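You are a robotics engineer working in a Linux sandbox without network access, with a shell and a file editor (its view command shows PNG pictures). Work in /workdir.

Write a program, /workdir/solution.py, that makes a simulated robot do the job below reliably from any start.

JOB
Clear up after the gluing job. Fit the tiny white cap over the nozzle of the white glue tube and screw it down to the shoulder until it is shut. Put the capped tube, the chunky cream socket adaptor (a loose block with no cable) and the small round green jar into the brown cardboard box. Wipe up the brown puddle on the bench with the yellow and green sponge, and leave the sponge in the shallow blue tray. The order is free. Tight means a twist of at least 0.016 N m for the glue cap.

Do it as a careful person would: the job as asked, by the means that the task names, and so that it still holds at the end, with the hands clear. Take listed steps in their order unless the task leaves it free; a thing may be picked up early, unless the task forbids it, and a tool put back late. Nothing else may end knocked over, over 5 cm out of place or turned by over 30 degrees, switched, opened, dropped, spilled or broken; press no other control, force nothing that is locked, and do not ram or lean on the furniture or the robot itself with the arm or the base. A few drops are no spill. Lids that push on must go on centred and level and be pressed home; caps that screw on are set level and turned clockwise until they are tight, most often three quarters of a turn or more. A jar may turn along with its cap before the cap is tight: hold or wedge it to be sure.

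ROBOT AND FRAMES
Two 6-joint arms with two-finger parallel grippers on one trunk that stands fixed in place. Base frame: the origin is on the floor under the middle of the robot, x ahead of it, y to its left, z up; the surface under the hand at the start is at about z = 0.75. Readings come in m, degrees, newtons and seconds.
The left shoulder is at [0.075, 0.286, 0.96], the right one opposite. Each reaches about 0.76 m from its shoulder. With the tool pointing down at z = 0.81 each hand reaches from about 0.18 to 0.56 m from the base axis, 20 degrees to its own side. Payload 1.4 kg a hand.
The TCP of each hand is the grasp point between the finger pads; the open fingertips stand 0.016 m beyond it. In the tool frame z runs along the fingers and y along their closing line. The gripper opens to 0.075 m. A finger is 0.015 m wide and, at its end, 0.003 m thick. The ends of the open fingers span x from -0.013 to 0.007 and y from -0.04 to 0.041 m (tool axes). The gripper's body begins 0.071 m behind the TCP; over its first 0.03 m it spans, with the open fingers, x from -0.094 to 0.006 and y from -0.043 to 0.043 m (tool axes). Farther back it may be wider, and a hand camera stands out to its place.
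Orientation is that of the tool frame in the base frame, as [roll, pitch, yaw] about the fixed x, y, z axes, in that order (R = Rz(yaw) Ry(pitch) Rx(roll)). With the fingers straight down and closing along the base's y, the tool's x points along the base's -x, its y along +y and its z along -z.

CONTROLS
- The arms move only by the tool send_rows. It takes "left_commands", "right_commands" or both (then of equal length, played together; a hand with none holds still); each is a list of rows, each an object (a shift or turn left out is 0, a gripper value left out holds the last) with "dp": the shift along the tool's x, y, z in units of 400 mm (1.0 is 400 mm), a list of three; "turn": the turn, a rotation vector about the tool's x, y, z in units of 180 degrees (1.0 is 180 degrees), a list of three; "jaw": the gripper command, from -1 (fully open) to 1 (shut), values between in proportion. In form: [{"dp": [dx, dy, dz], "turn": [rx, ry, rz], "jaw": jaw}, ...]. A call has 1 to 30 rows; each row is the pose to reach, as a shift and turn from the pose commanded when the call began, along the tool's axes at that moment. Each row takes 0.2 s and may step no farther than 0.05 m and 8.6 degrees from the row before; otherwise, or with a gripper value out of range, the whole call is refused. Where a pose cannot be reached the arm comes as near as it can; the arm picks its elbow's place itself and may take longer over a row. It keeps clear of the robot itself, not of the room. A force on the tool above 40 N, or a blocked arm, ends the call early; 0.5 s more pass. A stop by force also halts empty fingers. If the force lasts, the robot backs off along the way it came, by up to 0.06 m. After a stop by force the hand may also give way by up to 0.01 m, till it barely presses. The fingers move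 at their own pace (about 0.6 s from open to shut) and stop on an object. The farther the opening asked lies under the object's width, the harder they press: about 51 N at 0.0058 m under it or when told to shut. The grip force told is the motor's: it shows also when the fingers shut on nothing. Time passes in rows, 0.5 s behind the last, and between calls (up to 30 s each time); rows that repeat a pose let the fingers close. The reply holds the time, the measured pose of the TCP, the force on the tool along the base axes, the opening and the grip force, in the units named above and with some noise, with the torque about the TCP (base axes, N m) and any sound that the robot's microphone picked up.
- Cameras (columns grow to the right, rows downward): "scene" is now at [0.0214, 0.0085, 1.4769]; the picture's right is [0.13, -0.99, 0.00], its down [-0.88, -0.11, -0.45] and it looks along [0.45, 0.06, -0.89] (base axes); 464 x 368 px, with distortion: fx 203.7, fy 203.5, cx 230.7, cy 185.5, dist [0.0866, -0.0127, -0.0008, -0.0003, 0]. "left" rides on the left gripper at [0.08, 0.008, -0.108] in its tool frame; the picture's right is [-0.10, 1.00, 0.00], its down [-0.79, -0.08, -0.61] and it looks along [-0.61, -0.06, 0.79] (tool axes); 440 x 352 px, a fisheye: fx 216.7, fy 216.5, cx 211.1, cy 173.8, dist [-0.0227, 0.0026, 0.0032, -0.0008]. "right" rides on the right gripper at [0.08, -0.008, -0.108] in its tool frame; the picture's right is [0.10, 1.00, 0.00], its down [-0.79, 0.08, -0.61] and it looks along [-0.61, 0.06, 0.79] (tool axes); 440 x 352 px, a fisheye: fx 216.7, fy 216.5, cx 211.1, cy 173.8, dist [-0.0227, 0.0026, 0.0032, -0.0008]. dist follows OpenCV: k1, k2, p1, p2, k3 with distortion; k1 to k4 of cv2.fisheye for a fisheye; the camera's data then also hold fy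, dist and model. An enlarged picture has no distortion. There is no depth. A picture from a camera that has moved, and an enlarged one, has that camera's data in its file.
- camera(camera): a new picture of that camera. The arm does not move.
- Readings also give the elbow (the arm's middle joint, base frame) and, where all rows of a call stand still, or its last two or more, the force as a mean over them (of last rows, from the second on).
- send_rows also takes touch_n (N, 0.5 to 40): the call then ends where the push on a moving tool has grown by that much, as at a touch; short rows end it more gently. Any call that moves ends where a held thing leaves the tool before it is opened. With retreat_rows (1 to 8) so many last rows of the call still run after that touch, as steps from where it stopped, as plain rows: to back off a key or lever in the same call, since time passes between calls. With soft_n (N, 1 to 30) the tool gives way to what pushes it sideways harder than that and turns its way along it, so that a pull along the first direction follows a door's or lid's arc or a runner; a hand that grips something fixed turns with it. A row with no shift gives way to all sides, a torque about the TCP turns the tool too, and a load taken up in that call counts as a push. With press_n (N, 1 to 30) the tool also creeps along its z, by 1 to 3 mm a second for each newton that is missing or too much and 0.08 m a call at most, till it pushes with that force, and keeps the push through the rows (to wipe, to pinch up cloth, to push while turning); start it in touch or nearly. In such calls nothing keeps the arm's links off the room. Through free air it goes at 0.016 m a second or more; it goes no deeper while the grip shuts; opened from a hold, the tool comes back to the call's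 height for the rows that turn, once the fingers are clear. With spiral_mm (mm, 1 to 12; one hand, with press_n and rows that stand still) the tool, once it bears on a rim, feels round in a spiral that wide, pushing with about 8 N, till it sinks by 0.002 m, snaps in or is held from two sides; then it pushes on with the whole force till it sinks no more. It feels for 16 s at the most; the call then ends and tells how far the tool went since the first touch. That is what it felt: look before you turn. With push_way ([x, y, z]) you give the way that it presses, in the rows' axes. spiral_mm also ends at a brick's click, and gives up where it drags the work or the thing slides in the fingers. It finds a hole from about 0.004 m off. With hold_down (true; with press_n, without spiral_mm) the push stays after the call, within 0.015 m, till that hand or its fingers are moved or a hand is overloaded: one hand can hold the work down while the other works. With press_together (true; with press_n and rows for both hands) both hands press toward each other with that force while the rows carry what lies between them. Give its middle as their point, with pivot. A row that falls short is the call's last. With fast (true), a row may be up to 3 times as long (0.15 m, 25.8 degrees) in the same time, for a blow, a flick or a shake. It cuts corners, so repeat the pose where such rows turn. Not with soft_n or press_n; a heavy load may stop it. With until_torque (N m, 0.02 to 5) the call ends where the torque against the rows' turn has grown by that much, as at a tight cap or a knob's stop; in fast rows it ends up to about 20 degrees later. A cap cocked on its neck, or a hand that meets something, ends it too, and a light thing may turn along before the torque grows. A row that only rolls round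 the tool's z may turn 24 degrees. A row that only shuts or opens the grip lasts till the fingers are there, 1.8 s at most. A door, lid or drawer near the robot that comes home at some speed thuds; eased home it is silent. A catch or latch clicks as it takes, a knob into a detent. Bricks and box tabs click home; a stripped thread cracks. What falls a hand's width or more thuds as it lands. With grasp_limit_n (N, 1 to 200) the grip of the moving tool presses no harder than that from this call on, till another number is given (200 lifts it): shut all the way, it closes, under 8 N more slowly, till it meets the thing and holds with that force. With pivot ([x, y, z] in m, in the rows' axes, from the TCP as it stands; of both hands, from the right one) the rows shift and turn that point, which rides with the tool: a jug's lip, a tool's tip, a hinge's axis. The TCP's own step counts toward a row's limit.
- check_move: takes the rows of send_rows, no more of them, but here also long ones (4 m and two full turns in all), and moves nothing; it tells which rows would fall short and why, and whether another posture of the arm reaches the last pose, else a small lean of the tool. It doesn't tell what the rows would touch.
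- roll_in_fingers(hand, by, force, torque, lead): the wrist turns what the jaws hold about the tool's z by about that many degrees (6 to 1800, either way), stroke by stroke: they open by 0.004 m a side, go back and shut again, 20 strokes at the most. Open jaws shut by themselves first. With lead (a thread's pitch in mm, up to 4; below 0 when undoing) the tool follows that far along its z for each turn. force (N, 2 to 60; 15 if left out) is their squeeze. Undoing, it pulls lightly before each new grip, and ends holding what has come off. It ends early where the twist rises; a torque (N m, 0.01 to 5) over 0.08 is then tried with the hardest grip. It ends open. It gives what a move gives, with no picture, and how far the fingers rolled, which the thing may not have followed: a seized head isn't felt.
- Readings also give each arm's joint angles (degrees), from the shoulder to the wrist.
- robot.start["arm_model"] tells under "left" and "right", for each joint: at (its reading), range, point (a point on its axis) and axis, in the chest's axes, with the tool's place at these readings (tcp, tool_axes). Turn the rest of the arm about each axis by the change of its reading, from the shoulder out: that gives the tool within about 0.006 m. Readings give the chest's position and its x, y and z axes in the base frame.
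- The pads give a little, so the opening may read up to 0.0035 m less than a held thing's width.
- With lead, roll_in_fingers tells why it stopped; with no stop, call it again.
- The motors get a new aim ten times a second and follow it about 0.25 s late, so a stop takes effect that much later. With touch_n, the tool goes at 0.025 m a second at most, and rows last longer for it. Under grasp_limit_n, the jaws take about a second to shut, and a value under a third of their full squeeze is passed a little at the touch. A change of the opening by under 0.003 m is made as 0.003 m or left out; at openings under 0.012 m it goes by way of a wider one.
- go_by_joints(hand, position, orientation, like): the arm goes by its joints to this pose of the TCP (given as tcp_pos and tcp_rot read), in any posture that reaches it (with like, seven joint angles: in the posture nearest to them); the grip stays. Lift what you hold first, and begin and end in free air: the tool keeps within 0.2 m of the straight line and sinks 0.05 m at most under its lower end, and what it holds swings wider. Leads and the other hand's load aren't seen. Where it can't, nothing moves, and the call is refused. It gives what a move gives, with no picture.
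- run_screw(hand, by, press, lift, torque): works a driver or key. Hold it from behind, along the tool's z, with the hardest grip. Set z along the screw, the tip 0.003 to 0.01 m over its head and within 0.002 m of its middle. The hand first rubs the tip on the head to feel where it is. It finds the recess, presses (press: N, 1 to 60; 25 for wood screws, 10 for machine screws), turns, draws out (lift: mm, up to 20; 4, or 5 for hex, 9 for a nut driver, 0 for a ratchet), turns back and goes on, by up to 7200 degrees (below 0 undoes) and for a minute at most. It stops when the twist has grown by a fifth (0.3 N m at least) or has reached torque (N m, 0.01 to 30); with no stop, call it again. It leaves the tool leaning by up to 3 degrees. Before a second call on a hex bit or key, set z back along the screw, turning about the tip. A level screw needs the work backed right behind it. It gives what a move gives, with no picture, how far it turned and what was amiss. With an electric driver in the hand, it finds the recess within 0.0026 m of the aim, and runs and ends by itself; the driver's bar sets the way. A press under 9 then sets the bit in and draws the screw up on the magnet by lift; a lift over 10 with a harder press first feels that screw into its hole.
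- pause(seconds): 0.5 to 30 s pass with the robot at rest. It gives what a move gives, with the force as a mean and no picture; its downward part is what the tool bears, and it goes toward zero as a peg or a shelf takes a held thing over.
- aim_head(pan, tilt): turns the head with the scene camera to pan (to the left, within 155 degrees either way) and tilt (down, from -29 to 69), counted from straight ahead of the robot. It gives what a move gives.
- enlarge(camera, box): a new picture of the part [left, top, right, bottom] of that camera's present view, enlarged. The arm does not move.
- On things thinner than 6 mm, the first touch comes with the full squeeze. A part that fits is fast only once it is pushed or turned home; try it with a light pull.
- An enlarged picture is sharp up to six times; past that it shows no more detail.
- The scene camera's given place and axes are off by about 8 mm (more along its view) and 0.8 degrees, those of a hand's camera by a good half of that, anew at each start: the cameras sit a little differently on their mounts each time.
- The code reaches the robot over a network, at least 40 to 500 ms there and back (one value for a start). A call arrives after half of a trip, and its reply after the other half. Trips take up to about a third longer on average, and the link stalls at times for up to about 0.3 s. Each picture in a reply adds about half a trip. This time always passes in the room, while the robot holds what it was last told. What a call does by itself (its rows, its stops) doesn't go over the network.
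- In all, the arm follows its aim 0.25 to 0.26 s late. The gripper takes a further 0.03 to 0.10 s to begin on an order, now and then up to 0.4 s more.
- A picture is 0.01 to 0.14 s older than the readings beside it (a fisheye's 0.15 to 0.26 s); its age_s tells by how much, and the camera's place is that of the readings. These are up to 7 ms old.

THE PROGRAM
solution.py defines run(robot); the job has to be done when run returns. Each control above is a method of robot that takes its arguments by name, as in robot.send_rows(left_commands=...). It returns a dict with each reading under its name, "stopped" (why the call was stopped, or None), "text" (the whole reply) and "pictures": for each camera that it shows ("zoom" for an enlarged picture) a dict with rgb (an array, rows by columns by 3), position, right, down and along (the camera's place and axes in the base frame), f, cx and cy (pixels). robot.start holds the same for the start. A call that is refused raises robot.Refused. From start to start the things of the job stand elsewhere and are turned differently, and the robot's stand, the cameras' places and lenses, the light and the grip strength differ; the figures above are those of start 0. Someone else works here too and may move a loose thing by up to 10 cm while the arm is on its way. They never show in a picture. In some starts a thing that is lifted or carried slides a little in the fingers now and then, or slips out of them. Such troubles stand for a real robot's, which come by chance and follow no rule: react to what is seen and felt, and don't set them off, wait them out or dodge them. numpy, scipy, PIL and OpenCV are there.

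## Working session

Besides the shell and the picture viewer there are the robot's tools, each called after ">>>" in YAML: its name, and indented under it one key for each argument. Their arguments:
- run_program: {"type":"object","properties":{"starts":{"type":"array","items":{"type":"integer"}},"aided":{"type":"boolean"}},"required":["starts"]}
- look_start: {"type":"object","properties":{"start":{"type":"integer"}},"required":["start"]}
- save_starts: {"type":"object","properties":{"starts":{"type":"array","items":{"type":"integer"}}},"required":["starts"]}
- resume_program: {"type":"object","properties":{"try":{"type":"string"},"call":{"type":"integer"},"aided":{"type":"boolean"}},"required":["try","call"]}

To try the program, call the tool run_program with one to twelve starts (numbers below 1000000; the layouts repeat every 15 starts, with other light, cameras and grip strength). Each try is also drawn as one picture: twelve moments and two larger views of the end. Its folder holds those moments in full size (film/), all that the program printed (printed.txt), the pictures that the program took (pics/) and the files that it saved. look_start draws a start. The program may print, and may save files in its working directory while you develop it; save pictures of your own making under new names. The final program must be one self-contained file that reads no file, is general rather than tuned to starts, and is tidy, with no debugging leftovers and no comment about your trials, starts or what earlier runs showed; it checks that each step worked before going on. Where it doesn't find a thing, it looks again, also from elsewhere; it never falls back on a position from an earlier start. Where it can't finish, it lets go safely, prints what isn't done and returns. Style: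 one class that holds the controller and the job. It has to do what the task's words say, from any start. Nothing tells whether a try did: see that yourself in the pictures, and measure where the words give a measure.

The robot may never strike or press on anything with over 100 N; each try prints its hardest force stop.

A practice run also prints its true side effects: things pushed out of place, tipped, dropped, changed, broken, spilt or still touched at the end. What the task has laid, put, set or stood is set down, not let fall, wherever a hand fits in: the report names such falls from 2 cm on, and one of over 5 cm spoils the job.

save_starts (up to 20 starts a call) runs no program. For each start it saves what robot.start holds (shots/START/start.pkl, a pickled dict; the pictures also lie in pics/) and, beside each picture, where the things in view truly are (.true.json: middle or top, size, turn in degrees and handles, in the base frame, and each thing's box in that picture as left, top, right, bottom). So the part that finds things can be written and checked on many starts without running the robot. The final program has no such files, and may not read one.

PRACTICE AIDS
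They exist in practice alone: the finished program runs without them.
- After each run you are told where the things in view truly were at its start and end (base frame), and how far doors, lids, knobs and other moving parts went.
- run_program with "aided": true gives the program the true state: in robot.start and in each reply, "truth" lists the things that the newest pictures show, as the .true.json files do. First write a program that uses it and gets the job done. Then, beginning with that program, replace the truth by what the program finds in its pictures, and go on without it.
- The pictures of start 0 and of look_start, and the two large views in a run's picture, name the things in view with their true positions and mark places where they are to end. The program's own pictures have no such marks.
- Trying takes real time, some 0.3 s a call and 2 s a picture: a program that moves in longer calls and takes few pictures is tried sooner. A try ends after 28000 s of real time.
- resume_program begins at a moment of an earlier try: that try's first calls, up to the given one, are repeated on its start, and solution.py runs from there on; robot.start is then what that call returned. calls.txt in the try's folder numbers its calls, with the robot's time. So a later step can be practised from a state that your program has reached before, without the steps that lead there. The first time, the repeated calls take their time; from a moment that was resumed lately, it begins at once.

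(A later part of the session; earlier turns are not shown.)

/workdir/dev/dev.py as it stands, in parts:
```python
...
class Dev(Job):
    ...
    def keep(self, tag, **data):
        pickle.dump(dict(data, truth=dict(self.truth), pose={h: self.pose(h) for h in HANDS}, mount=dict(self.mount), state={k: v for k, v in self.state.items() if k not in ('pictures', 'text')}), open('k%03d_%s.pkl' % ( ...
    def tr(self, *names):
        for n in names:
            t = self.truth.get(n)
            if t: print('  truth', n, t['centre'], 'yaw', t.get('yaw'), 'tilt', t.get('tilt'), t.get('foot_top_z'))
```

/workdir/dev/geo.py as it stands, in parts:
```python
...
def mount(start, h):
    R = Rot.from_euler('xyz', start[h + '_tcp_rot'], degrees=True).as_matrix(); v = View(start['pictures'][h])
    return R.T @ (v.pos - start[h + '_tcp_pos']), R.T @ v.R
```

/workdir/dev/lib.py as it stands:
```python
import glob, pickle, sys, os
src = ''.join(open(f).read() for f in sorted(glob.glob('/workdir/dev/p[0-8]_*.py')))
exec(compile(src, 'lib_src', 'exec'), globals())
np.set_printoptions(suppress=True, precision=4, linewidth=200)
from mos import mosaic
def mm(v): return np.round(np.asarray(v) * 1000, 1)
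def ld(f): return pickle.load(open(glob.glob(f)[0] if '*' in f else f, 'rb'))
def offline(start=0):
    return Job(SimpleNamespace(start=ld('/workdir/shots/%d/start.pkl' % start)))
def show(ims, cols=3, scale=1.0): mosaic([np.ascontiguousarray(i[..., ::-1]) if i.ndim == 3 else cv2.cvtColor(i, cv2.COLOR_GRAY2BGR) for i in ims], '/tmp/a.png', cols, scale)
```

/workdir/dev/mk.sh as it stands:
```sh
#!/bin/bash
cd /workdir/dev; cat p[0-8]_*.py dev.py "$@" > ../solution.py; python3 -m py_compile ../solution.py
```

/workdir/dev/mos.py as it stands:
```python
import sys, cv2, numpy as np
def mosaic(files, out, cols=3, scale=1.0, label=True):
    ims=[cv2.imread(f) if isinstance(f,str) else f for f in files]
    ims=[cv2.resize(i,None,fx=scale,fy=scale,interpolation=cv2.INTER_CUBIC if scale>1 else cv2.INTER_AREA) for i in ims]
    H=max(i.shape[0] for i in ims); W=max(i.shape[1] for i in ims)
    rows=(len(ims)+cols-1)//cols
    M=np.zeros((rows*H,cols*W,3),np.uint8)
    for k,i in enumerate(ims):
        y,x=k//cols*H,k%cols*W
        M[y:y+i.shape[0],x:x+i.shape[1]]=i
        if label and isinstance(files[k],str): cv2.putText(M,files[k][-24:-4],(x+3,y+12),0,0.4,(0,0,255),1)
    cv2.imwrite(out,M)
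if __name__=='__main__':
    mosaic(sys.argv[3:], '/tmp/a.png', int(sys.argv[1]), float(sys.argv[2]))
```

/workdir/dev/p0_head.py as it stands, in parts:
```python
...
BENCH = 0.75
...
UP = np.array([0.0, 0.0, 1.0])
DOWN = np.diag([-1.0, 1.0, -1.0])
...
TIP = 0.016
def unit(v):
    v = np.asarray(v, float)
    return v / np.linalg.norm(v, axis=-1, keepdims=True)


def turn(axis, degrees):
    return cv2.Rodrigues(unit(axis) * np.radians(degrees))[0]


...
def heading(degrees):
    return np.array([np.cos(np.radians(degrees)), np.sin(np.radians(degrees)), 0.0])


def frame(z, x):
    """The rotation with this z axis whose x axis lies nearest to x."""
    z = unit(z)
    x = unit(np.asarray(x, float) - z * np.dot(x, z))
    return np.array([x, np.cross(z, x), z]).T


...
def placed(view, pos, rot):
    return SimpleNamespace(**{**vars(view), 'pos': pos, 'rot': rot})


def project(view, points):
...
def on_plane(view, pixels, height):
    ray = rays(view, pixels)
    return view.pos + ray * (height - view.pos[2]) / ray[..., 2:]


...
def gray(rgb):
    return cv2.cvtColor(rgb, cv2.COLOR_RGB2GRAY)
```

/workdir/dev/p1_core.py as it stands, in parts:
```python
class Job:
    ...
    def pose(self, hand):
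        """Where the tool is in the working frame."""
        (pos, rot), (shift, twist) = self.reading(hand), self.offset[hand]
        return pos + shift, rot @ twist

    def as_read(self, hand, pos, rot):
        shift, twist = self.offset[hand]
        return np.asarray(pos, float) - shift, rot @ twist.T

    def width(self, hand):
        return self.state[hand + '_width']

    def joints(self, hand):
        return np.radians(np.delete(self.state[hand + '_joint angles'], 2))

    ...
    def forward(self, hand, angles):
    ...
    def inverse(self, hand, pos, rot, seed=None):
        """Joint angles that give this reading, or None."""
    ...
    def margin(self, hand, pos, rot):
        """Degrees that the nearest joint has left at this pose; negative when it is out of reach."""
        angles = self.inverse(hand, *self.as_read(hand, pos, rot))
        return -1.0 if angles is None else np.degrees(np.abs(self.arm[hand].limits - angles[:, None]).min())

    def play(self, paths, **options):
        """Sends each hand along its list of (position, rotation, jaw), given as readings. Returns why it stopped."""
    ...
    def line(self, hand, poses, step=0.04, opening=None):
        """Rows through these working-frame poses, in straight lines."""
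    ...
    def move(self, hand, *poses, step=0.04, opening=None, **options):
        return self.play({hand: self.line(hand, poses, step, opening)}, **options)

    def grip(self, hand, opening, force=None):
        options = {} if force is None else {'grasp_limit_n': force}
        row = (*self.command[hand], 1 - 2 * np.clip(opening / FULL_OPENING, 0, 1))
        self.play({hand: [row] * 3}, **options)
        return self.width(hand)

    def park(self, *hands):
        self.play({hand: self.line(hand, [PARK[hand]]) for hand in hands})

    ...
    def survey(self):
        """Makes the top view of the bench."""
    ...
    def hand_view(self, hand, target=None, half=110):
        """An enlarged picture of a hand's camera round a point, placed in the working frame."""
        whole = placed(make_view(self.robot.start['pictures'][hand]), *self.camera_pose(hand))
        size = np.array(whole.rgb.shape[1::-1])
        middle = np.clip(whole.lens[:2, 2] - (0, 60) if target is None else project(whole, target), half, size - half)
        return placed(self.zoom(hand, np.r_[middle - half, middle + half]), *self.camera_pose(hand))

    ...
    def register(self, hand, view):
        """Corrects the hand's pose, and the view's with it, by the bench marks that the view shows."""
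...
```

View /tmp/a.png

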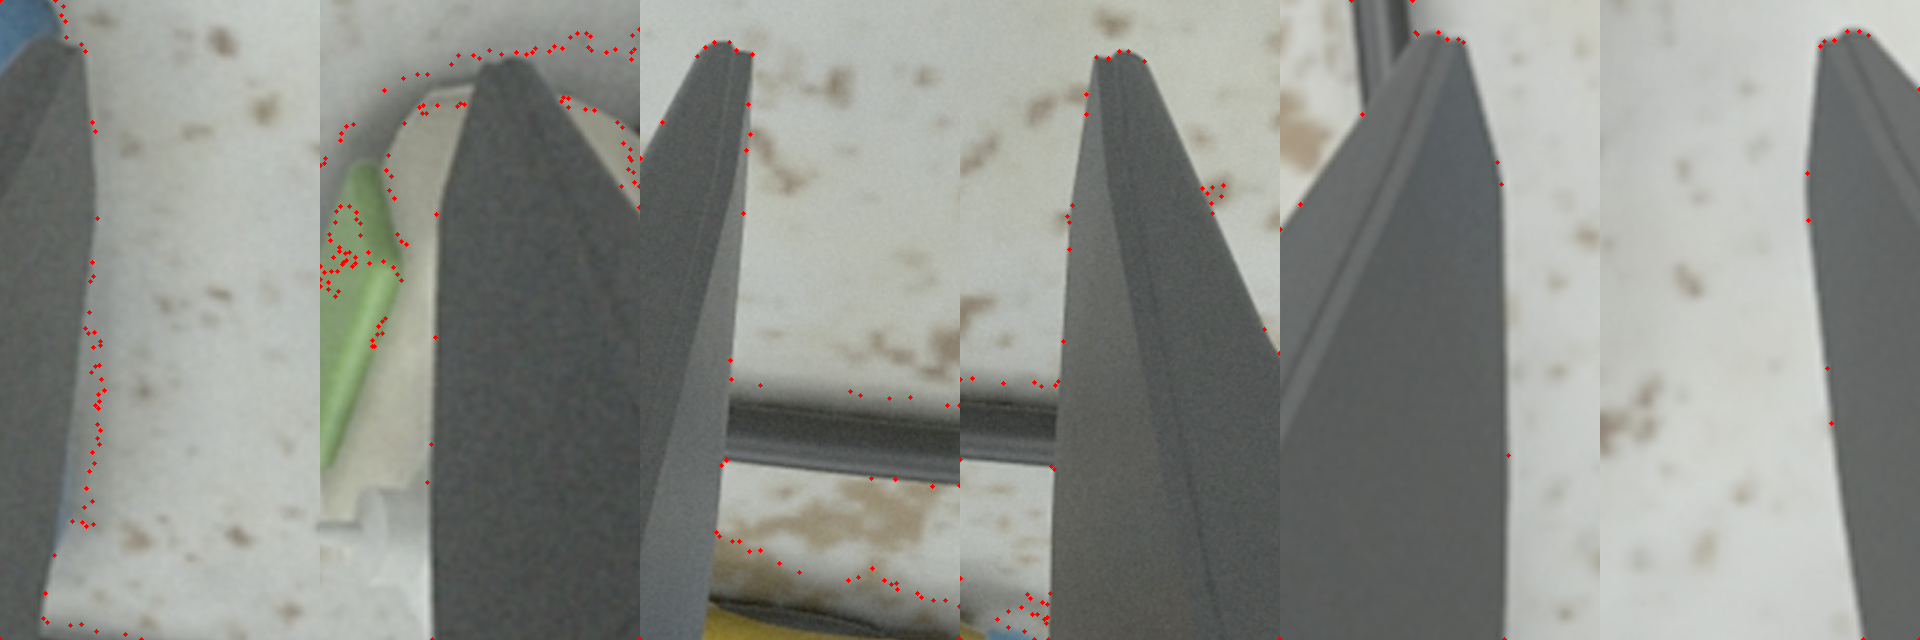

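```bash
cd /workdir/dev; cat >> p0_head.py <<'EOF'

def sample(image, pixels):
    """The image's values at these pixels (any array shape, last axis u and v)."""
    flat = np.float32(pixels).reshape(-1, pixels.shape[-2], 2)
    values = cv2.remap(image, flat[..., 0], flat[..., 1], cv2.INTER_LINEAR, borderMode=cv2.BORDER_REPLICATE)
    return values.reshape(pixels.shape[:-1] + image.shape[2:])


def search(score, start, spread, rounds=14, count=300):
    """Maximises a score, which takes one parameter set per row, by narrowing a cloud of guesses."""
    random = np.random.default_rng(0)
    mean, cover = np.array(start, float), np.diag(np.square(spread))
    best, top = mean, -np.inf
    for _ in range(rounds):
        guesses = mean + random.standard_normal((count, len(mean))) @ np.linalg.cholesky(cover).T
        guesses[0], guesses[1] = best, mean
        values = score(guesses)
        order = np.argsort(-values)[:count // 10]
        best, top = guesses[order[0]], values[order[0]]
        mean = guesses[order].mean(0)
        cover = 0.3 * cover + 0.7 * np.cov(guesses[order].T)
    return best, float(top)


def log_gray(view, blur):
    return cv2.GaussianBlur(np.log(np.float32(gray(view.rgb)) + 8), (0, 0), blur)


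def contrast(view, image, points, outward, gap):
    """How much higher the image is just outside each edge point than just inside it."""
    return sample(image, project(view, points + outward * gap)) - sample(image, project(view, points - outward * gap))


def round_body(view, base, axis, rims, walls, count=14):
    """Edge points and their outward directions for bodies of revolution, one per row of base and axis.

    A rim is (height, radius, from, to), in degrees from the side that faces the camera; a wall is
    (height, radius, height, radius) and gives both sides of the outline.
    """
    side = unit(np.cross(axis, view.pos - base))[:, None]
    base, axis = base[:, None], axis[:, None]
    front = np.cross(side, axis)
    points, outward = [], []
    for height, radius, first, last in rims:
        angle = np.radians(np.linspace(first, last, count))[:, None]
        radial = np.cos(angle) * front + np.sin(angle) * side
        points.append(base + height * axis + radius * radial)
        sight = unit(points[-1] - view.pos)
        across = unit(np.cross(np.cross(axis, radial), sight))
        outward.append(across * np.sign((across * radial).sum(-1, keepdims=True)))
    for low, wide, high, narrow in walls:
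        part = np.linspace(0, 1, count // 2)[:, None]
        for sign in (1, -1):
            points.append(base + (low + (high - low) * part) * axis + sign * (wide + (narrow - wide) * part) * side)
            outward.append(np.broadcast_to(sign * side, points[-1].shape))
    return np.concatenate(points, 1), np.concatenate(outward, 1)

EOF
cat > p2_fing.py <<'EOF'

    def fit_fingers(self, hand, view):
        """The shift of the hand's camera, in tool axes, that lays the fingertips' outline onto the picture."""
        points, outward = [], []
        for sign in (1, -1):
            face = np.array([0.0, sign * (self.width(hand) / 2 + 0.0004), TIP])
            for first, last, normal in (((6.5, 0, 0), (-3, 0, 0), (0, -1, 0)),
                                        ((7.1, 0.3, 0), (7.1, 1.0, 0), (1, 0, 0)),
                                        ((7.6, 1.3, 0), (7.6, 2.1, 0), (1, 0, 0)),
                                        ((6.8, 3.15, 0), (5.5, 3.8, 0), (0.45, 0.9, 0))):
                points.append(face + np.linspace(first, last, 8) * (0.001, 0.001 * sign, 0.001))
                outward += [np.multiply(normal, (1, sign, 1))] * 8
        points, outward = np.concatenate(points), np.array(outward)
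        view, shift = placed(view, *self.mount[hand]), np.zeros(3)
        for gap, spread, count in ((0.0012, 0.004, 1500), (0.0004, 0.0007, 300)):
            image = log_gray(view, gap * 2000)
            shift, quality = search(lambda s: np.tanh(contrast(view, image, points - s[:, None], outward, gap) / 0.6).mean(1),
                                    shift, [spread] * 3, count=count)
        return shift, quality
EOF
python3 - <<'EOF'
from lib import *
import time
D='/workdir/runs/005_start0/'
j=offline()
for f,h in (('k009_rf','right'),('k014_rf','right'),('k018_lf','left'),('k008_r','right'),('k011_r','right'),('k017_l','left')):
    d=ld(D+f+'.pkl'); j.state.update(d['state']); t=time.time(); s,q=j.fit_fingers(h,d['view']); print(f,mm(s),q,time.time()-t)
d=ld(D+'k012_rcap.pkl'); v=d['view']
b0=on_plane(v,np.array([199.,185.]),BENCH+0.007); print(b0)
im=log_gray(v,1.0)
def model(x):
    return round_body(v,np.array([[x[0],x[1],BENCH]]),UP[None],[(x[2],x[3],-140,140),(x[4],x[5],-180,154),(0,x[3],-70,70)],[(x[2]+.002,x[6],x[4]-.001,x[5])])
def sc(X):
    out=[]
    for x in X:
        p,o=model(x); c=contrast(v,im,p,o,0.0002)[0]
        out.append(np.tanh(-c[:28]/.15).sum()+np.tanh(c[28:]/.15).sum())
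    return np.array(out)
x,q=search(sc,[b0[0],b0[1],0.007,0.0057,0.019,0.002,0.0022],[.0005,.0005,.001,.0003,.001,.0002,.0002],rounds=25); print(mm(x),q)
big=cv2.resize(v.rgb,None,fx=4,fy=4,interpolation=cv2.INTER_CUBIC)
for u in project(v,model(x)[0][0]): cv2.circle(big,tuple(int(a) for a in u*4+1.5),1,(255,0,0),-1)
show([big[500:1100,550:1050]],1)
EOF
```

```text
k009_rf [-1.8  3.   2.9] 0.5985572338104248 0.15565729141235352
k014_rf [-0.8  2.9  1.3] 0.9066946506500244 0.15978121757507324
k018_lf [ 0.3 -3.2 -2.5] 0.7122493982315063 0.1496729850769043
k008_r [-1.8  3.   2.9] 0.43885326385498047 0.14849567413330078
k011_r [-2.1  3.1  3.4] 0.663766622543335 0.15095734596252441
k017_l [ 0.3 -3.1 -2. ] 0.5349929928779602 0.16310596466064453
[ 0.4943 -0.1743  0.757 ]
[ 495.  -174.2    6.9    5.5   21.6    2.     2.4] 34.63261413574219
```

View /tmp/a.png

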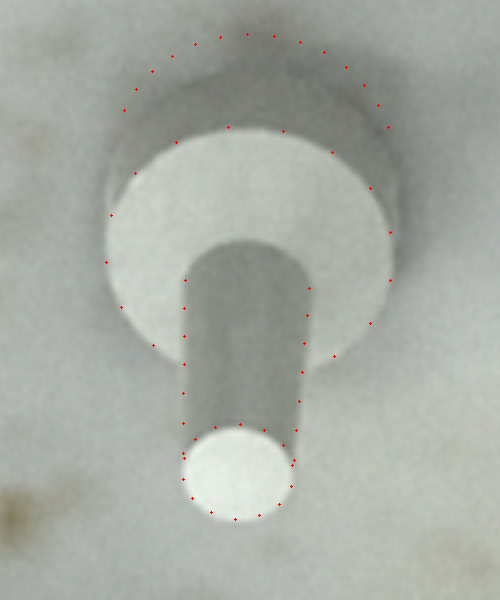

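```bash
cd /workdir/dev; python3 - <<'EOF'
from lib import *
j=offline()
def ik(h,p,R):
    best=None
    for r in (-100,0,100):
        q=j.inverse(h,np.array(p,float),R,np.radians([30,50,70,40,90,r]))
        if q is not None: return np.degrees(q).round()
for p in ([0.5,-0.065,0.805],[0.55,-0.065,0.805],[0.5,-0.115,0.805],[0.45,-0.115,0.805],[0.45,-0.065,0.805]):
    print(p)
    for lean in (0,10,15,20,25,30,40):
        out=[]
        for side in (-10,0,10,20):
            R=turn([0,-1,0],side)@turn([-1,0,0],lean)@frame([0,0,-1],[0,-1,0])
            q=ik('left',p,R)
            if q is not None: out.append('s%d %s'%(side,q))
        print('  lean',lean,*out)
for p in ([0.55,-0.17,0.772],[0.55,-0.17,0.83],[0.55,-0.065,0.78],[0.57,-0.29,0.79]):
    print(p,[(a,ik('right',p,turn(UP,a)@DOWN)) for a in (-90,-60,-30,60,90,120)])
for p in ([0.57,0.07,0.775],[0.52,0.02,0.775],[0.57,0.07,0.85]):
    print(p,[(a,ik('left',p,turn(UP,a)@DOWN)) for a in (-135,-120,60,80)])
EOF
```

```text
[0.5, -0.065, 0.805]
  lean 0
  lean 10
  lean 15
  lean 20
  lean 25
  lean 30
  lean 40
[0.55, -0.065, 0.805]
  lean 0
  lean 10
  lean 15
  lean 20
  lean 25
  lean 30
  lean 40 s20 [ 26.  61.  75.   9.  63. 118.]
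[0.5, -0.115, 0.805]
  lean 0
  lean 10
  lean 15
  lean 20
  lean 25
  lean 30
  lean 40
[0.45, -0.115, 0.805]
  lean 0
  lean 10
  lean 15
  lean 20
  lean 25
  lean 30
  lean 40
[0.45, -0.065, 0.805]
  lean 0
  lean 10
  lean 15
  lean 20
  lean 25
  lean 30
  lean 40
[0.55, -0.17, 0.772] [(-90, array([ 10.,  63.,  57.,  60.,  90., 100.])), (-60, array([10., 71., 40., 69., 90., 70.])), (-30, None), (60, None), (90, array([ 20.,  71.,  40.,  69.,  90., -70.])), (120, array([  20.,   63.,   57.,   60.,   90., -100.]))]
[0.55, -0.17, 0.83] [(-90, array([ 10.,  59.,  50.,  71.,  90., 100.])), (-60, None), (-30, None), (60, None), (90, None), (120, array([  20.,   59.,   51.,   70.,   90., -100.]))]
[0.55, -0.065, 0.78] [(-90, array([ 21.,  74.,  32.,  74.,  90., 111.])), (-60, None), (-30, None), (60, None), (90, None), (120, None)]
[0.57, -0.29, 0.79] [(-90, array([-4., 66., 46., 68., 90., 86.])), (-60, None), (-30, None), (60, None), (90, array([  6.,  67.,  44.,  69.,  90., -84.])), (120, array([   6.,   59.,   60.,   61.,   90., -114.]))]
[0.57, 0.07, 0.775] [(-135, None), (-120, None), (60, None), (80, None)]
[0.52, 0.02, 0.775] [(-135, None), (-120, None), (60, None), (80, array([ 27.,  73.,  35.,  71.,  90., 107.]))]
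[0.57, 0.07, 0.85] [(-135, None), (-120, None), (60, None), (80, None)]
```

```bash
cd /workdir/dev; python3 - <<'EOF'
from lib import *
j=offline()
def ik(h,p,R):
    for r in (0,-100,100):
        q=j.inverse(h,np.array(p,float),R,np.radians([30,50,70,40,90,r]))
        if q is not None: return np.degrees(q).round().astype(int)
for G in ([0.38,-0.10],[0.42,-0.12],[0.46,-0.15]):
  for z in (0.86,):
    for tilt in (0,10,20,30):
        G3=np.r_[G,z]; rad=unit(np.r_[G-np.array([0.06,0.3]),0])
        n=turn(np.cross(UP,rad),tilt)@UP
        RL=turn(np.cross(UP,rad),tilt+8)@frame(rad,-UP)
        out=[ik('right',G3+n*0.085,frame(-n,heading(a))) for a in (100,145,190,235,270)]
        print(G,z,tilt,'L',ik('left',G3,RL),'R',*out)
EOF
cat > p3_move.py <<'EOF'

    def solve(self, hand, pos, rot):
        """Joint angles for a working-frame pose, or None."""
        for roll in (0, -90, 90):
            angles = self.inverse(hand, *self.as_read(hand, pos, rot), np.radians([15, 45, 80, 45, 90, roll]))
            if angles is not None:
                return angles
        return None

    def swing(self, hand, pose, opening=None):
        """Rows to a pose along a straight line in joint space."""
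        goal, start = self.solve(hand, *pose), self.joints(hand)
        shift, twist = self.offset[hand]
        between = [] if goal is None else [self.forward(hand, start + (goal - start) * part)[:2]
                                           for part in np.linspace(0, 1, int(np.abs(goal - start).max() / 0.25) + 2)[1:-1]]
        return self.line(hand, [(pos + shift, rot @ twist) for pos, rot in between] + [pose], opening=opening)

    def trim(self, hand, pos, tolerance=0.0006, tries=6):
        """Removes the error across the tool's axis with the two wrist joints, which stick the least."""
        for _ in range(tries):
            now, rot = self.pose(hand)
            error = (rot.T @ (pos - now))[:2]
            if np.linalg.norm(error) < tolerance:
                break
            angles = self.inverse(hand, *self.command[hand], self.joints(hand))
            if angles is None:
                break
            at, _, points, axes = self.forward(hand, angles)
            effect = (np.cross(axes[3:5], at - points[3:5]) @ rot)[:, :2].T
            angles = angles.copy()
            angles[3:5] += np.clip(np.linalg.solve(effect, error), -0.03, 0.03)
            self.play({hand: [(*self.forward(hand, angles)[:2], self.jaw[hand])]})
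        return pos - self.pose(hand)[0]

    def calibrate(self, hand, view):
        shift, quality = self.fit_fingers(hand, view)
        self.mount[hand] = (self.mount[hand][0] + shift, self.mount[hand][1])
        print('  fingers', hand, mm(shift), quality)

    def fit_cap(self, view, guess, spread):
        def score(guesses):
            base = np.c_[guesses, np.full(len(guesses), BENCH)]
            points, outward = round_body(view, base, np.broadcast_to(UP, base.shape),
                                         [(0.0044, 0.0056, -140, 140), (0.019, 0.002, -180, 154), (0.0044, 0.0024, -80, 80)],
                                         [(0.006, 0.0024, 0.017, 0.002)])
            sign = np.repeat([-1, -1, 1, 1], 14)
            return np.tanh(sign * contrast(view, image, points, outward, gap) / 0.12).mean(1)
        for gap, spread, count in ((0.001, spread, 1500), (0.0003, 0.0005, 100)):
            image = log_gray(view, gap * view.lens[0, 0] / np.linalg.norm(view.pos - np.r_[guess[:2], BENCH]) * 0.5)
            guess, quality = search(score, guess[:2], [spread] * 2, count=count, rounds=8)
        return np.r_[guess, BENCH], quality
EOF
cat > x_common.py <<'EOF'
def T(j, name): return np.array(j.truth[name]['centre'])
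TUBE, CAP, ADP = 'screen glue tube', 'glue cap', 'cream socket adaptor'
def look(j, h, tag, target=None, half=110):
    v = j.hand_view(h, target, half)
    if half > 70: j.register(h, v)
    j.keep(tag, view=v); return v
def grasp_rot(j, h, p, closing, lean_max=30):
    best = None
    for lean in range(0, lean_max + 1, 3):
        for s in (1, -1):
            rad = unit(np.r_[p[:2] - j.arm[h].points[0][:2], 0])
            R = turn(np.cross(rad, UP), lean) @ frame(-UP, s * np.cross(closing, -UP))
            m = min(j.margin(h, p, R), j.margin(h, p - R[:, 2] * 0.04, R))
            if m > 5 and (best is None or m > best[0]): best = (m, R)
        if best: return best[1]
EOF
cat > e4.py <<'EOF'
def run(robot):
    j = Dev(robot)
    j.park('left', 'right'); j.survey()
    c = T(j, ADP)
    j.play({'right': j.swing('right', (c + [-0.10, -0.06, 0.12], DOWN))})
    v = j.hand_view('right', j.pose('right')[0], 75); j.calibrate('right', v)
    v = look(j, 'right', 'r')
    cap = T(j, CAP) * [1, 1, 0] + [0, 0, BENCH]
    v = look(j, 'right', 'rcap', cap, 37)
    cm, q = j.fit_cap(v, cap, 0.007); off = cm - cap; print('cap', mm(cm), q, mm(off))
    tube = T(j, TUBE) + off
    g = np.array([tube[0], tube[1] - 0.005, 0.790 + TIP + 0.001])
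    R = grasp_rot(j, 'right', g, np.array([1., 0, 0])); print(R)
    j.play({'right': j.swing('right', (g - R[:, 2] * 0.05, R), opening=0.06)})
    look(j, 'right', 'r')
    j.move('right', (g, R), step=0.02); print(mm(j.trim('right', g)))
    j.grip('right', 0, 10); look(j, 'right', 'rg', g, 70); j.tr(TUBE, ADP)
    j.move('right', (g + [0, 0, 0.015], R))
    spot = np.array([c[0] - 0.105, c[1] + 0.06, g[2]])
    j.move('right', (spot + [0, 0, 0.015], R), (spot - [0, 0, 0.041], R), step=0.015)
    j.grip('right', 0.055); j.move('right', (spot + [0, 0, 0.04], R)); look(j, 'right', 'r'); j.tr(TUBE, ADP)
    j.play({'right': j.swing('right', (np.array([0.36, -0.28, 0.9]), DOWN))})
    tube = T(j, TUBE) + off; n = -heading(j.truth[TUBE]['yaw']); n = n * np.sign(-n[1])
    g = tube + n * 0.012; g[2] = BENCH + TIP + 0.002
    R = frame(-UP, -n)
    j.play({'left': j.swing('left', (g + [0, 0, 0.08], R))})
    v = j.hand_view('left', j.pose('left')[0], 75); j.calibrate('left', v)
    look(j, 'left', 'l'); look(j, 'left', 'ltube', tube, 60)
    j.move('left', (g, R), step=0.02, opening=0.06); print(mm(j.trim('left', g)))
    j.grip('left', 0, 15); look(j, 'left', 'lg', g, 70); j.tr(TUBE)
    j.move('left', (g + [0, 0, 0.07], R), step=0.02)
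    G = np.array([c[0] - 0.09, c[1] - 0.03, 0.86]); rad = unit(np.r_[G[:2] - np.array([0.06, 0.3]), 0])
    RL = turn(np.cross(UP, rad), 28) @ frame(rad, -UP)
    j.play({'left': j.swing('left', (G - rad * 0.12 + [0, 0, 0.03], RL))})
    look(j, 'left', 'lp', j.pose('left')[0], 70); j.tr(TUBE)
    g = cm + [0, 0, 0.0065 + TIP]
    R = grasp_rot(j, 'right', g, np.array([1., 0, 0])); print(R)
    j.play({'right': j.swing('right', (g - R[:, 2] * 0.035, R), opening=0.025)})
    look(j, 'right', 'r'); v = look(j, 'right', 'rcap', cm, 37)
    cm, q = j.fit_cap(v, cm, 0.003); print('cap', mm(cm), q); g = cm + [0, 0, 0.0065 + TIP]
    j.move('right', (g, R), step=0.01); print(mm(j.trim('right', g)))
    look(j, 'right', 'rcap', cm, 37)
    j.grip('right', 0, 15); look(j, 'right', 'rcapg', cm, 37); j.tr(CAP)
    j.move('right', (g + [0, 0, 0.05], R), step=0.02); look(j, 'right', 'rcapg', j.pose('right')[0] + R[:, 2] * 0.012, 37); j.tr(CAP)
EOF
./mk.sh x_common.py e4.py
```

```text
[0.38, -0.1] 0.86 0 L [ 51  38 133 -73  90   0] R [ 26  20  88  71  90 106] [26 28 77 75 90 61] [30 34 69 78 90 20] [ 34  34  69  77  90 -21] [ 37  30  75  75  90 -53]
[0.38, -0.1] 0.86 10 L [ 51  31 129 -52  90   0] R [19 24 85 74 81 99] [20 32 74 77 81 55] [24 37 65 80 80 13] [ 28  36  66  80  80 -26] [ 31  31  73  78  80 -59]
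[0.38, -0.1] 0.86 20 L [ 51  28 121 -32  90   0] R [14 30 82 77 72 94] [15 38 69 81 72 48] [19 42 60 85 71  6] [ 23  40  61  84  71 -32] [ 25  34  68  82  71 -64]
[0.38, -0.1] 0.86 30 L [ 51  29 111 -12  90   0] R [ 9 36 77 83 64 89] [11 45 62 87 64 40] None None None
[0.42, -0.12] 0.86 0 L [ 49  42 122 -66  90   0] R [ 20  27  79  74  90 100] [21 35 66 79 90 56] [25 41 56 82 90 15] [ 29  40  58  82  90 -26] [ 32  35  66  78  90 -58]
[0.42, -0.12] 0.86 10 L [ 49  37 118 -46  90   0] R [15 33 73 79 81 95] [16 42 58 84 81 51] None [ 24  45  50  88  80 -31] [ 26  39  60  84  80 -64]
[0.42, -0.12] 0.86 20 L [ 49  35 110 -27  90   0] R [10 40 66 85 73 90] None None None None
[0.42, -0.12] 0.86 30 L [49 36 99 -7 90  0] R None None None None None
[0.46, -0.15] 0.86 0 L [ 48  48 108 -58  90   0] R [15 34 68 78 90 95] [16 44 51 84 90 51] None [ 24  48  44  88  90 -31] [ 26  41  57  82  90 -64]
[0.46, -0.15] 0.86 10 L [ 48  44 103 -39  90   0] R [10 42 57 86 82 90] None None None None
[0.46, -0.15] 0.86 20 L [ 48  43  94 -20  90   0] R None None None None None
[0.46, -0.15] 0.86 30 L [48 46 82  0 90  0] R None None None None None
```

>>> run_program:
  starts: [0]
  aided: true

```text
start 0: the program ran to its end; ended at 63 s after 45 calls; force stops 0; side effects: glue/cap is still touched; sponge was laid on the spill, not wiped over it; picture: runs/006_start0/film.png
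truly, at the start (base frame, m): screen glue tube middle [0.5, -0.058, 0.796], turned 89.0 degrees; box for repaired phones middle [0.429, 0.378, 0.78], turned 37.0 degrees; cream socket adaptor middle [0.5, -0.064, 0.769], turned 90.0 degrees; flux jar middle [0.52, 0.07, 0.762], turned 90.0 degrees; sponge middle [0.402, -0.338, 0.766]; parts tray top [0.52, -0.29, 0.751], turned 88.0 degrees; green flux lid middle [0.52, 0.07, 0.771], turned 90.0 degrees; parts tray middle [0.52, -0.29, 0.759], turned 90.0 degrees; yellow screwdriver middle [0.613, -0.178, 0.756], turned 87.0 degrees; hot air heat knob middle [0.569, -0.402, 0.808], turned to -0.0 degrees (shut -120.0, open 120.0); hot air station flex middle [0.613, -0.032, 0.757]; red screwdriver middle [0.636, -0.188, 0.756], turned 98.0 degrees; hot air station plug middle [0.61, 0.2, 0.783], turned 90.0 degrees; hot air switch middle [0.574, -0.445, 0.807], turned to 12.0 degrees (shut 12.0, open -12.0)
truly, at the end (base frame, m): screen glue tube middle [0.393, 0.034, 0.758], turned 101.0 degrees; box for repaired phones middle [0.429, 0.378, 0.78], turned 37.0 degrees; cream socket adaptor middle [0.511, -0.064, 0.769], turned 90.0 degrees; flux jar middle [0.52, 0.07, 0.762], turned 90.0 degrees; sponge middle [0.402, -0.338, 0.766]; parts tray top [0.52, -0.29, 0.751], turned 88.0 degrees; glue cap middle [0.497, -0.17, 0.8], turned 90.0 degrees; yellow screwdriver middle [0.613, -0.178, 0.756], turned 87.0 degrees; parts tray middle [0.52, -0.29, 0.759], turned 90.0 degrees; red screwdriver middle [0.636, -0.188, 0.756], turned 98.0 degrees; hot air station flex middle [0.613, -0.032, 0.757]; green flux lid middle [0.52, 0.07, 0.771], turned 90.0 degrees; board brush middle [0.725, -0.17, 0.758],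 turned 94.0 degrees; hot air heat knob middle [0.569, -0.402, 0.808], turned to -0.0 degrees (shut -120.0, open 120.0); hot air handpiece middle [0.684, -0.338, 0.795], turned -180.0 degrees; hot air cradle middle [0.693, -0.338, 0.78], turned 90.0 degrees
truly, parts that move: hot air heat knob turns from -120 (shut) to 120 (open) degrees: -0 at the start, -0 to -0 on the way, -0 at the end; hot air switch turns from 12 (shut) to -12 (open) degrees: 12 at the start, 12 to 12 on the way, 12 at the end
-3.1 769.9] err [0.2 0.9 3.9] F [0.1, -0.7, 1.4] w 0.0554 0.0  
#21 28s send_rows r at [392.   -6.6 838.9] err [-3.  -2.6 -8.1] F [-0.9, -1.2, -1.3] w 0.0554 0.1  
  reg right 200 [ 2.3 -6.3 -1.9] [ 0.18  2.7  -3.37]
  truth screen glue tube [0.401, 0.003, 0.758] yaw 94.0 tilt 82 [0.739, 0.778]
  truth cream socket adaptor [0.511, -0.064, 0.769] yaw 90.0 tilt 0 [0.75, 0.788]
#23 32s send_rows r at [ 361.3 -278.3  899.4] err [ 1.3  1.7 -0.6] F [5.8, 1.1, 1.0] w 0.0554 0.0  
#24 37s send_rows l at [400.8 -12.6 852.1] err [2.  0.4 4.1] F [-8.2, 9.1, -2.1] w 0.075 0.0  
  fingers left [-0.  -3.  -1.9] 0.7604912519454956
  reg left 168 [ 2.6  4.8 -3.5] [2.19 3.04 0.4 ]
#28 40s send_rows l at [400.7 -11.5 767.6] err [ 1.9  1.5 -0.4] F [6.3, -6.2, -1.6] w 0.06 0.1  
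#29 41s send_rows l at [398.7 -12.6 766.8] err [ 1.7  1.9 -0.8] F [-0.2, 0.9, -0.6] w 0.06 0.2  
[ 0.1 -0.4  1.2]
#30 44s send_rows l at [397.6 -11.6 767.1] err [ 0.6  2.9 -0.5] F [1.1, -1.1, 0.0] w 0.0314 13.3  {'grasp_limit_n': 15}
  truth screen glue tube [0.399, 0.003, 0.758] yaw 95.0 tilt 82 [0.739, 0.778]
#32 46s send_rows l at [398.2 -11.1 828.7] err [-0.6  1.9 -9.3] F [-1.5, 1.5, -1.1] w 0.0174 0.0 stopped in row 4 (left hand): the held thing left the tool; the commanded pose is now the measured one 
    TEXT ['stopped in row 4 (left hand): the held thing left the tool; the commanded pose is now the measured one']
#33 50s send_rows l at [330.1  -4.4 886. ] err [-0.2 -0.1 -4. ] F [1.9, -1.9, -0.2] w 0.0 2.5  
  truth screen glue tube [0.393, 0.034, 0.758] yaw 101.0 tilt 82 [0.739, 0.778]
[[ 0. -1.  0.]
 [-1.  0.  0.]
 [ 0.  0. -1.]]
#35 54s send_rows r at [ 497.1 -174.6  809.6] err [ 0.1 -0.6  2.1] F [-3.8, -1.4, 0.0] w 0.0254 0.0  
  reg right 253 [-0.9 -3.9 -0.6] [-0.71  2.33 -3.15]
cap [ 496.7 -174.6  750. ] 0.544336848864275
#38 56s send_rows r at [ 498.8 -171.5  778.5] err [2.1 3.1 6. ] F [0.5, 0.5, 1.3] w 0.0254 0.1  
#39 57s send_rows r at [ 494.3 -175.2  774.3] err [-0.3  2.6  1.1] F [1.6, -0.2, 0.3] w 0.0254 0.1  
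#40 58s send_rows r at [ 496.2 -174.6  774.7] err [-0.8  2.6  1.6] F [-9.0, -3.7, 1.0] w 0.0254 0.0  
[ 0.5 -0.  -2.2]
#42 61s send_rows r at [ 496.9 -175.1  773.8] err [-0.1  2.1  0.7] F [-2.3, -1.1, 0.5] w 0.0064 34.3  {'grasp_limit_n': 15}
  truth glue cap [0.5, -0.17, 0.76] yaw 90.0 tilt 0 [0.75, 0.769]
#44 63s send_rows r at [ 493.6 -175.1  814.9] err [-3.1 -0.5 -7.6] F [-5.1, -2.0, -1.4] w 0.0064 34.8  
  truth glue cap [0.497, -0.17, 0.8] yaw 90.0 tilt 1 [0.791, 0.81]
```

```bash
cd /workdir/runs/006_start0; head -32 printed.txt | cut -c1-200; cd pics;  python3 /workdir/dev/mos.py 5 0.85 $(ls *zoom.png | tail -n +8 | head -n 15 | grep -v xx)
```

```text
#1 3s send_rows l at [ 218.4  468.3 1000.1] err [-1.6 -1.7  0.1] F [-3.1, -2.7, -2.6] w 0.075 0.1  
#1 3s send_rows r at [ 218.1 -498.   997.6] err [-1.9  2.  -2.4] F [-1.8, 2.4, -1.2] w 0.075 0.0  
#7 10s send_rows r at [ 397.2 -126.6  890.9] err [-2.8 -2.6  1.9] F [-7.1, -3.3, -1.3] w 0.075 0.1  
  fingers right [-2.   3.   3.1] 0.8638834953308105
  reg right 498 [ 0.6 -7.4 -1.1] [ 2.43  0.65 -3.36]
cap [ 496.9 -174.1  750. ] 0.7052659853597342 [-3.1 -4.1  0. ]
[[ 0.0023 -0.9957  0.0922]
 [-0.9988  0.0023  0.0492]
 [-0.0492 -0.0922 -0.9945]]
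#11 14s send_rows r at [493.5 -71.6 860.7] err [ 1.2 -2.1  4. ] F [2.4, 1.1, 1.6] w 0.06 0.1  
  reg right 380 [-0.6 -5.1 -1.5] [-0.36  2.53 -3.2 ]
#13 16s send_rows r at [495.4 -68.1 803.4] err [-1.5 -1.1 -3.6] F [7.9, 5.5, 0.7] w 0.06 0.0  
#14 17s send_rows r at [497.8 -67.7 802.5] err [-0.9 -1.9 -4.6] F [9.4, 6.9, -1.0] w 0.06 0.1  
#15 18s send_rows r at [497.1 -67.1 802.2] err [-1.2 -2.2 -4.7] F [3.5, 2.2, -1.0] w 0.06 0.0  
[-0.2  0.1  4.8]
#16 21s send_rows r at [496.2 -66.9 803.4] err [-2.1 -2.  -3.5] F [3.3, 1.7, 0.0] w 0.0323 10.8  {'grasp_limit_n': 10}
  truth screen glue tube [0.499, -0.059, 0.796] yaw 93.0 tilt 82 [0.777, 0.816]
  truth cream socket adaptor [0.511, -0.064, 0.769] yaw 90.0 tilt 0 [0.75, 0.788]
#18 22s send_rows r at [491.9 -70.  808.1] err [ -5.   -3.  -13.9] F [-0.9, 0.2, -3.1] w 0.0323 11.5  
#19 26s send_rows r at [395.   -2.7 769.9] err [0.  1.3 3.9] F [0.7, 0.3, 0.9] w 0.0323 10.8  
#20 27s send_rows r at [395.2  -3.1 769.9] err [0.2 0.9 3.9] F [0.1, -0.7, 1.4] w 0.0554 0.0  
#21 28s send_rows r at [392.   -6.6 838.9] err [-3.  -2.6 -8.1] F [-0.9, -1.2, -1.3] w 0.0554 0.1  
  reg right 200 [ 2.3 -6.3 -1.9] [ 0.18  2.7  -3.37]
  truth screen glue tube [0.401, 0.003, 0.758] yaw 94.0 tilt 82 [0.739, 0.778]
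  truth cream socket adaptor [0.511, -0.064, 0.769] yaw 90.0 tilt 0 [0.75, 0.788]
#23 32s send_rows r at [ 361.3 -278.3  899.4] err [ 1.3  1.7 -0.6] F [5.8, 1.1, 1.0] w 0.0554 0.0  
#24 37s send_rows l at [400.8 -12.6 852.1] err [2.  0.4 4.1] F [-8.2, 9.1, -2.1] w 0.075 0.0  
  fingers left [-0.  -3.  -1.9] 0.7604912519454956
  reg left 168 [ 2.6  4.8 -3.5] [2.19 3.04 0.4 ]
#28 40s send_rows l at [400.7 -11.5 767.6] err [ 1.9  1.5 -0.4] F [6.3, -6.2, -1.6] w 0.06 0.1  
#29 41s send_rows l at [398.7 -12.6 766.8] err [ 1.7  1.9 -0.8] F [-0.2, 0.9, -0.6] w 0.06 0.2  
[ 0.1 -0.4  1.2]
```

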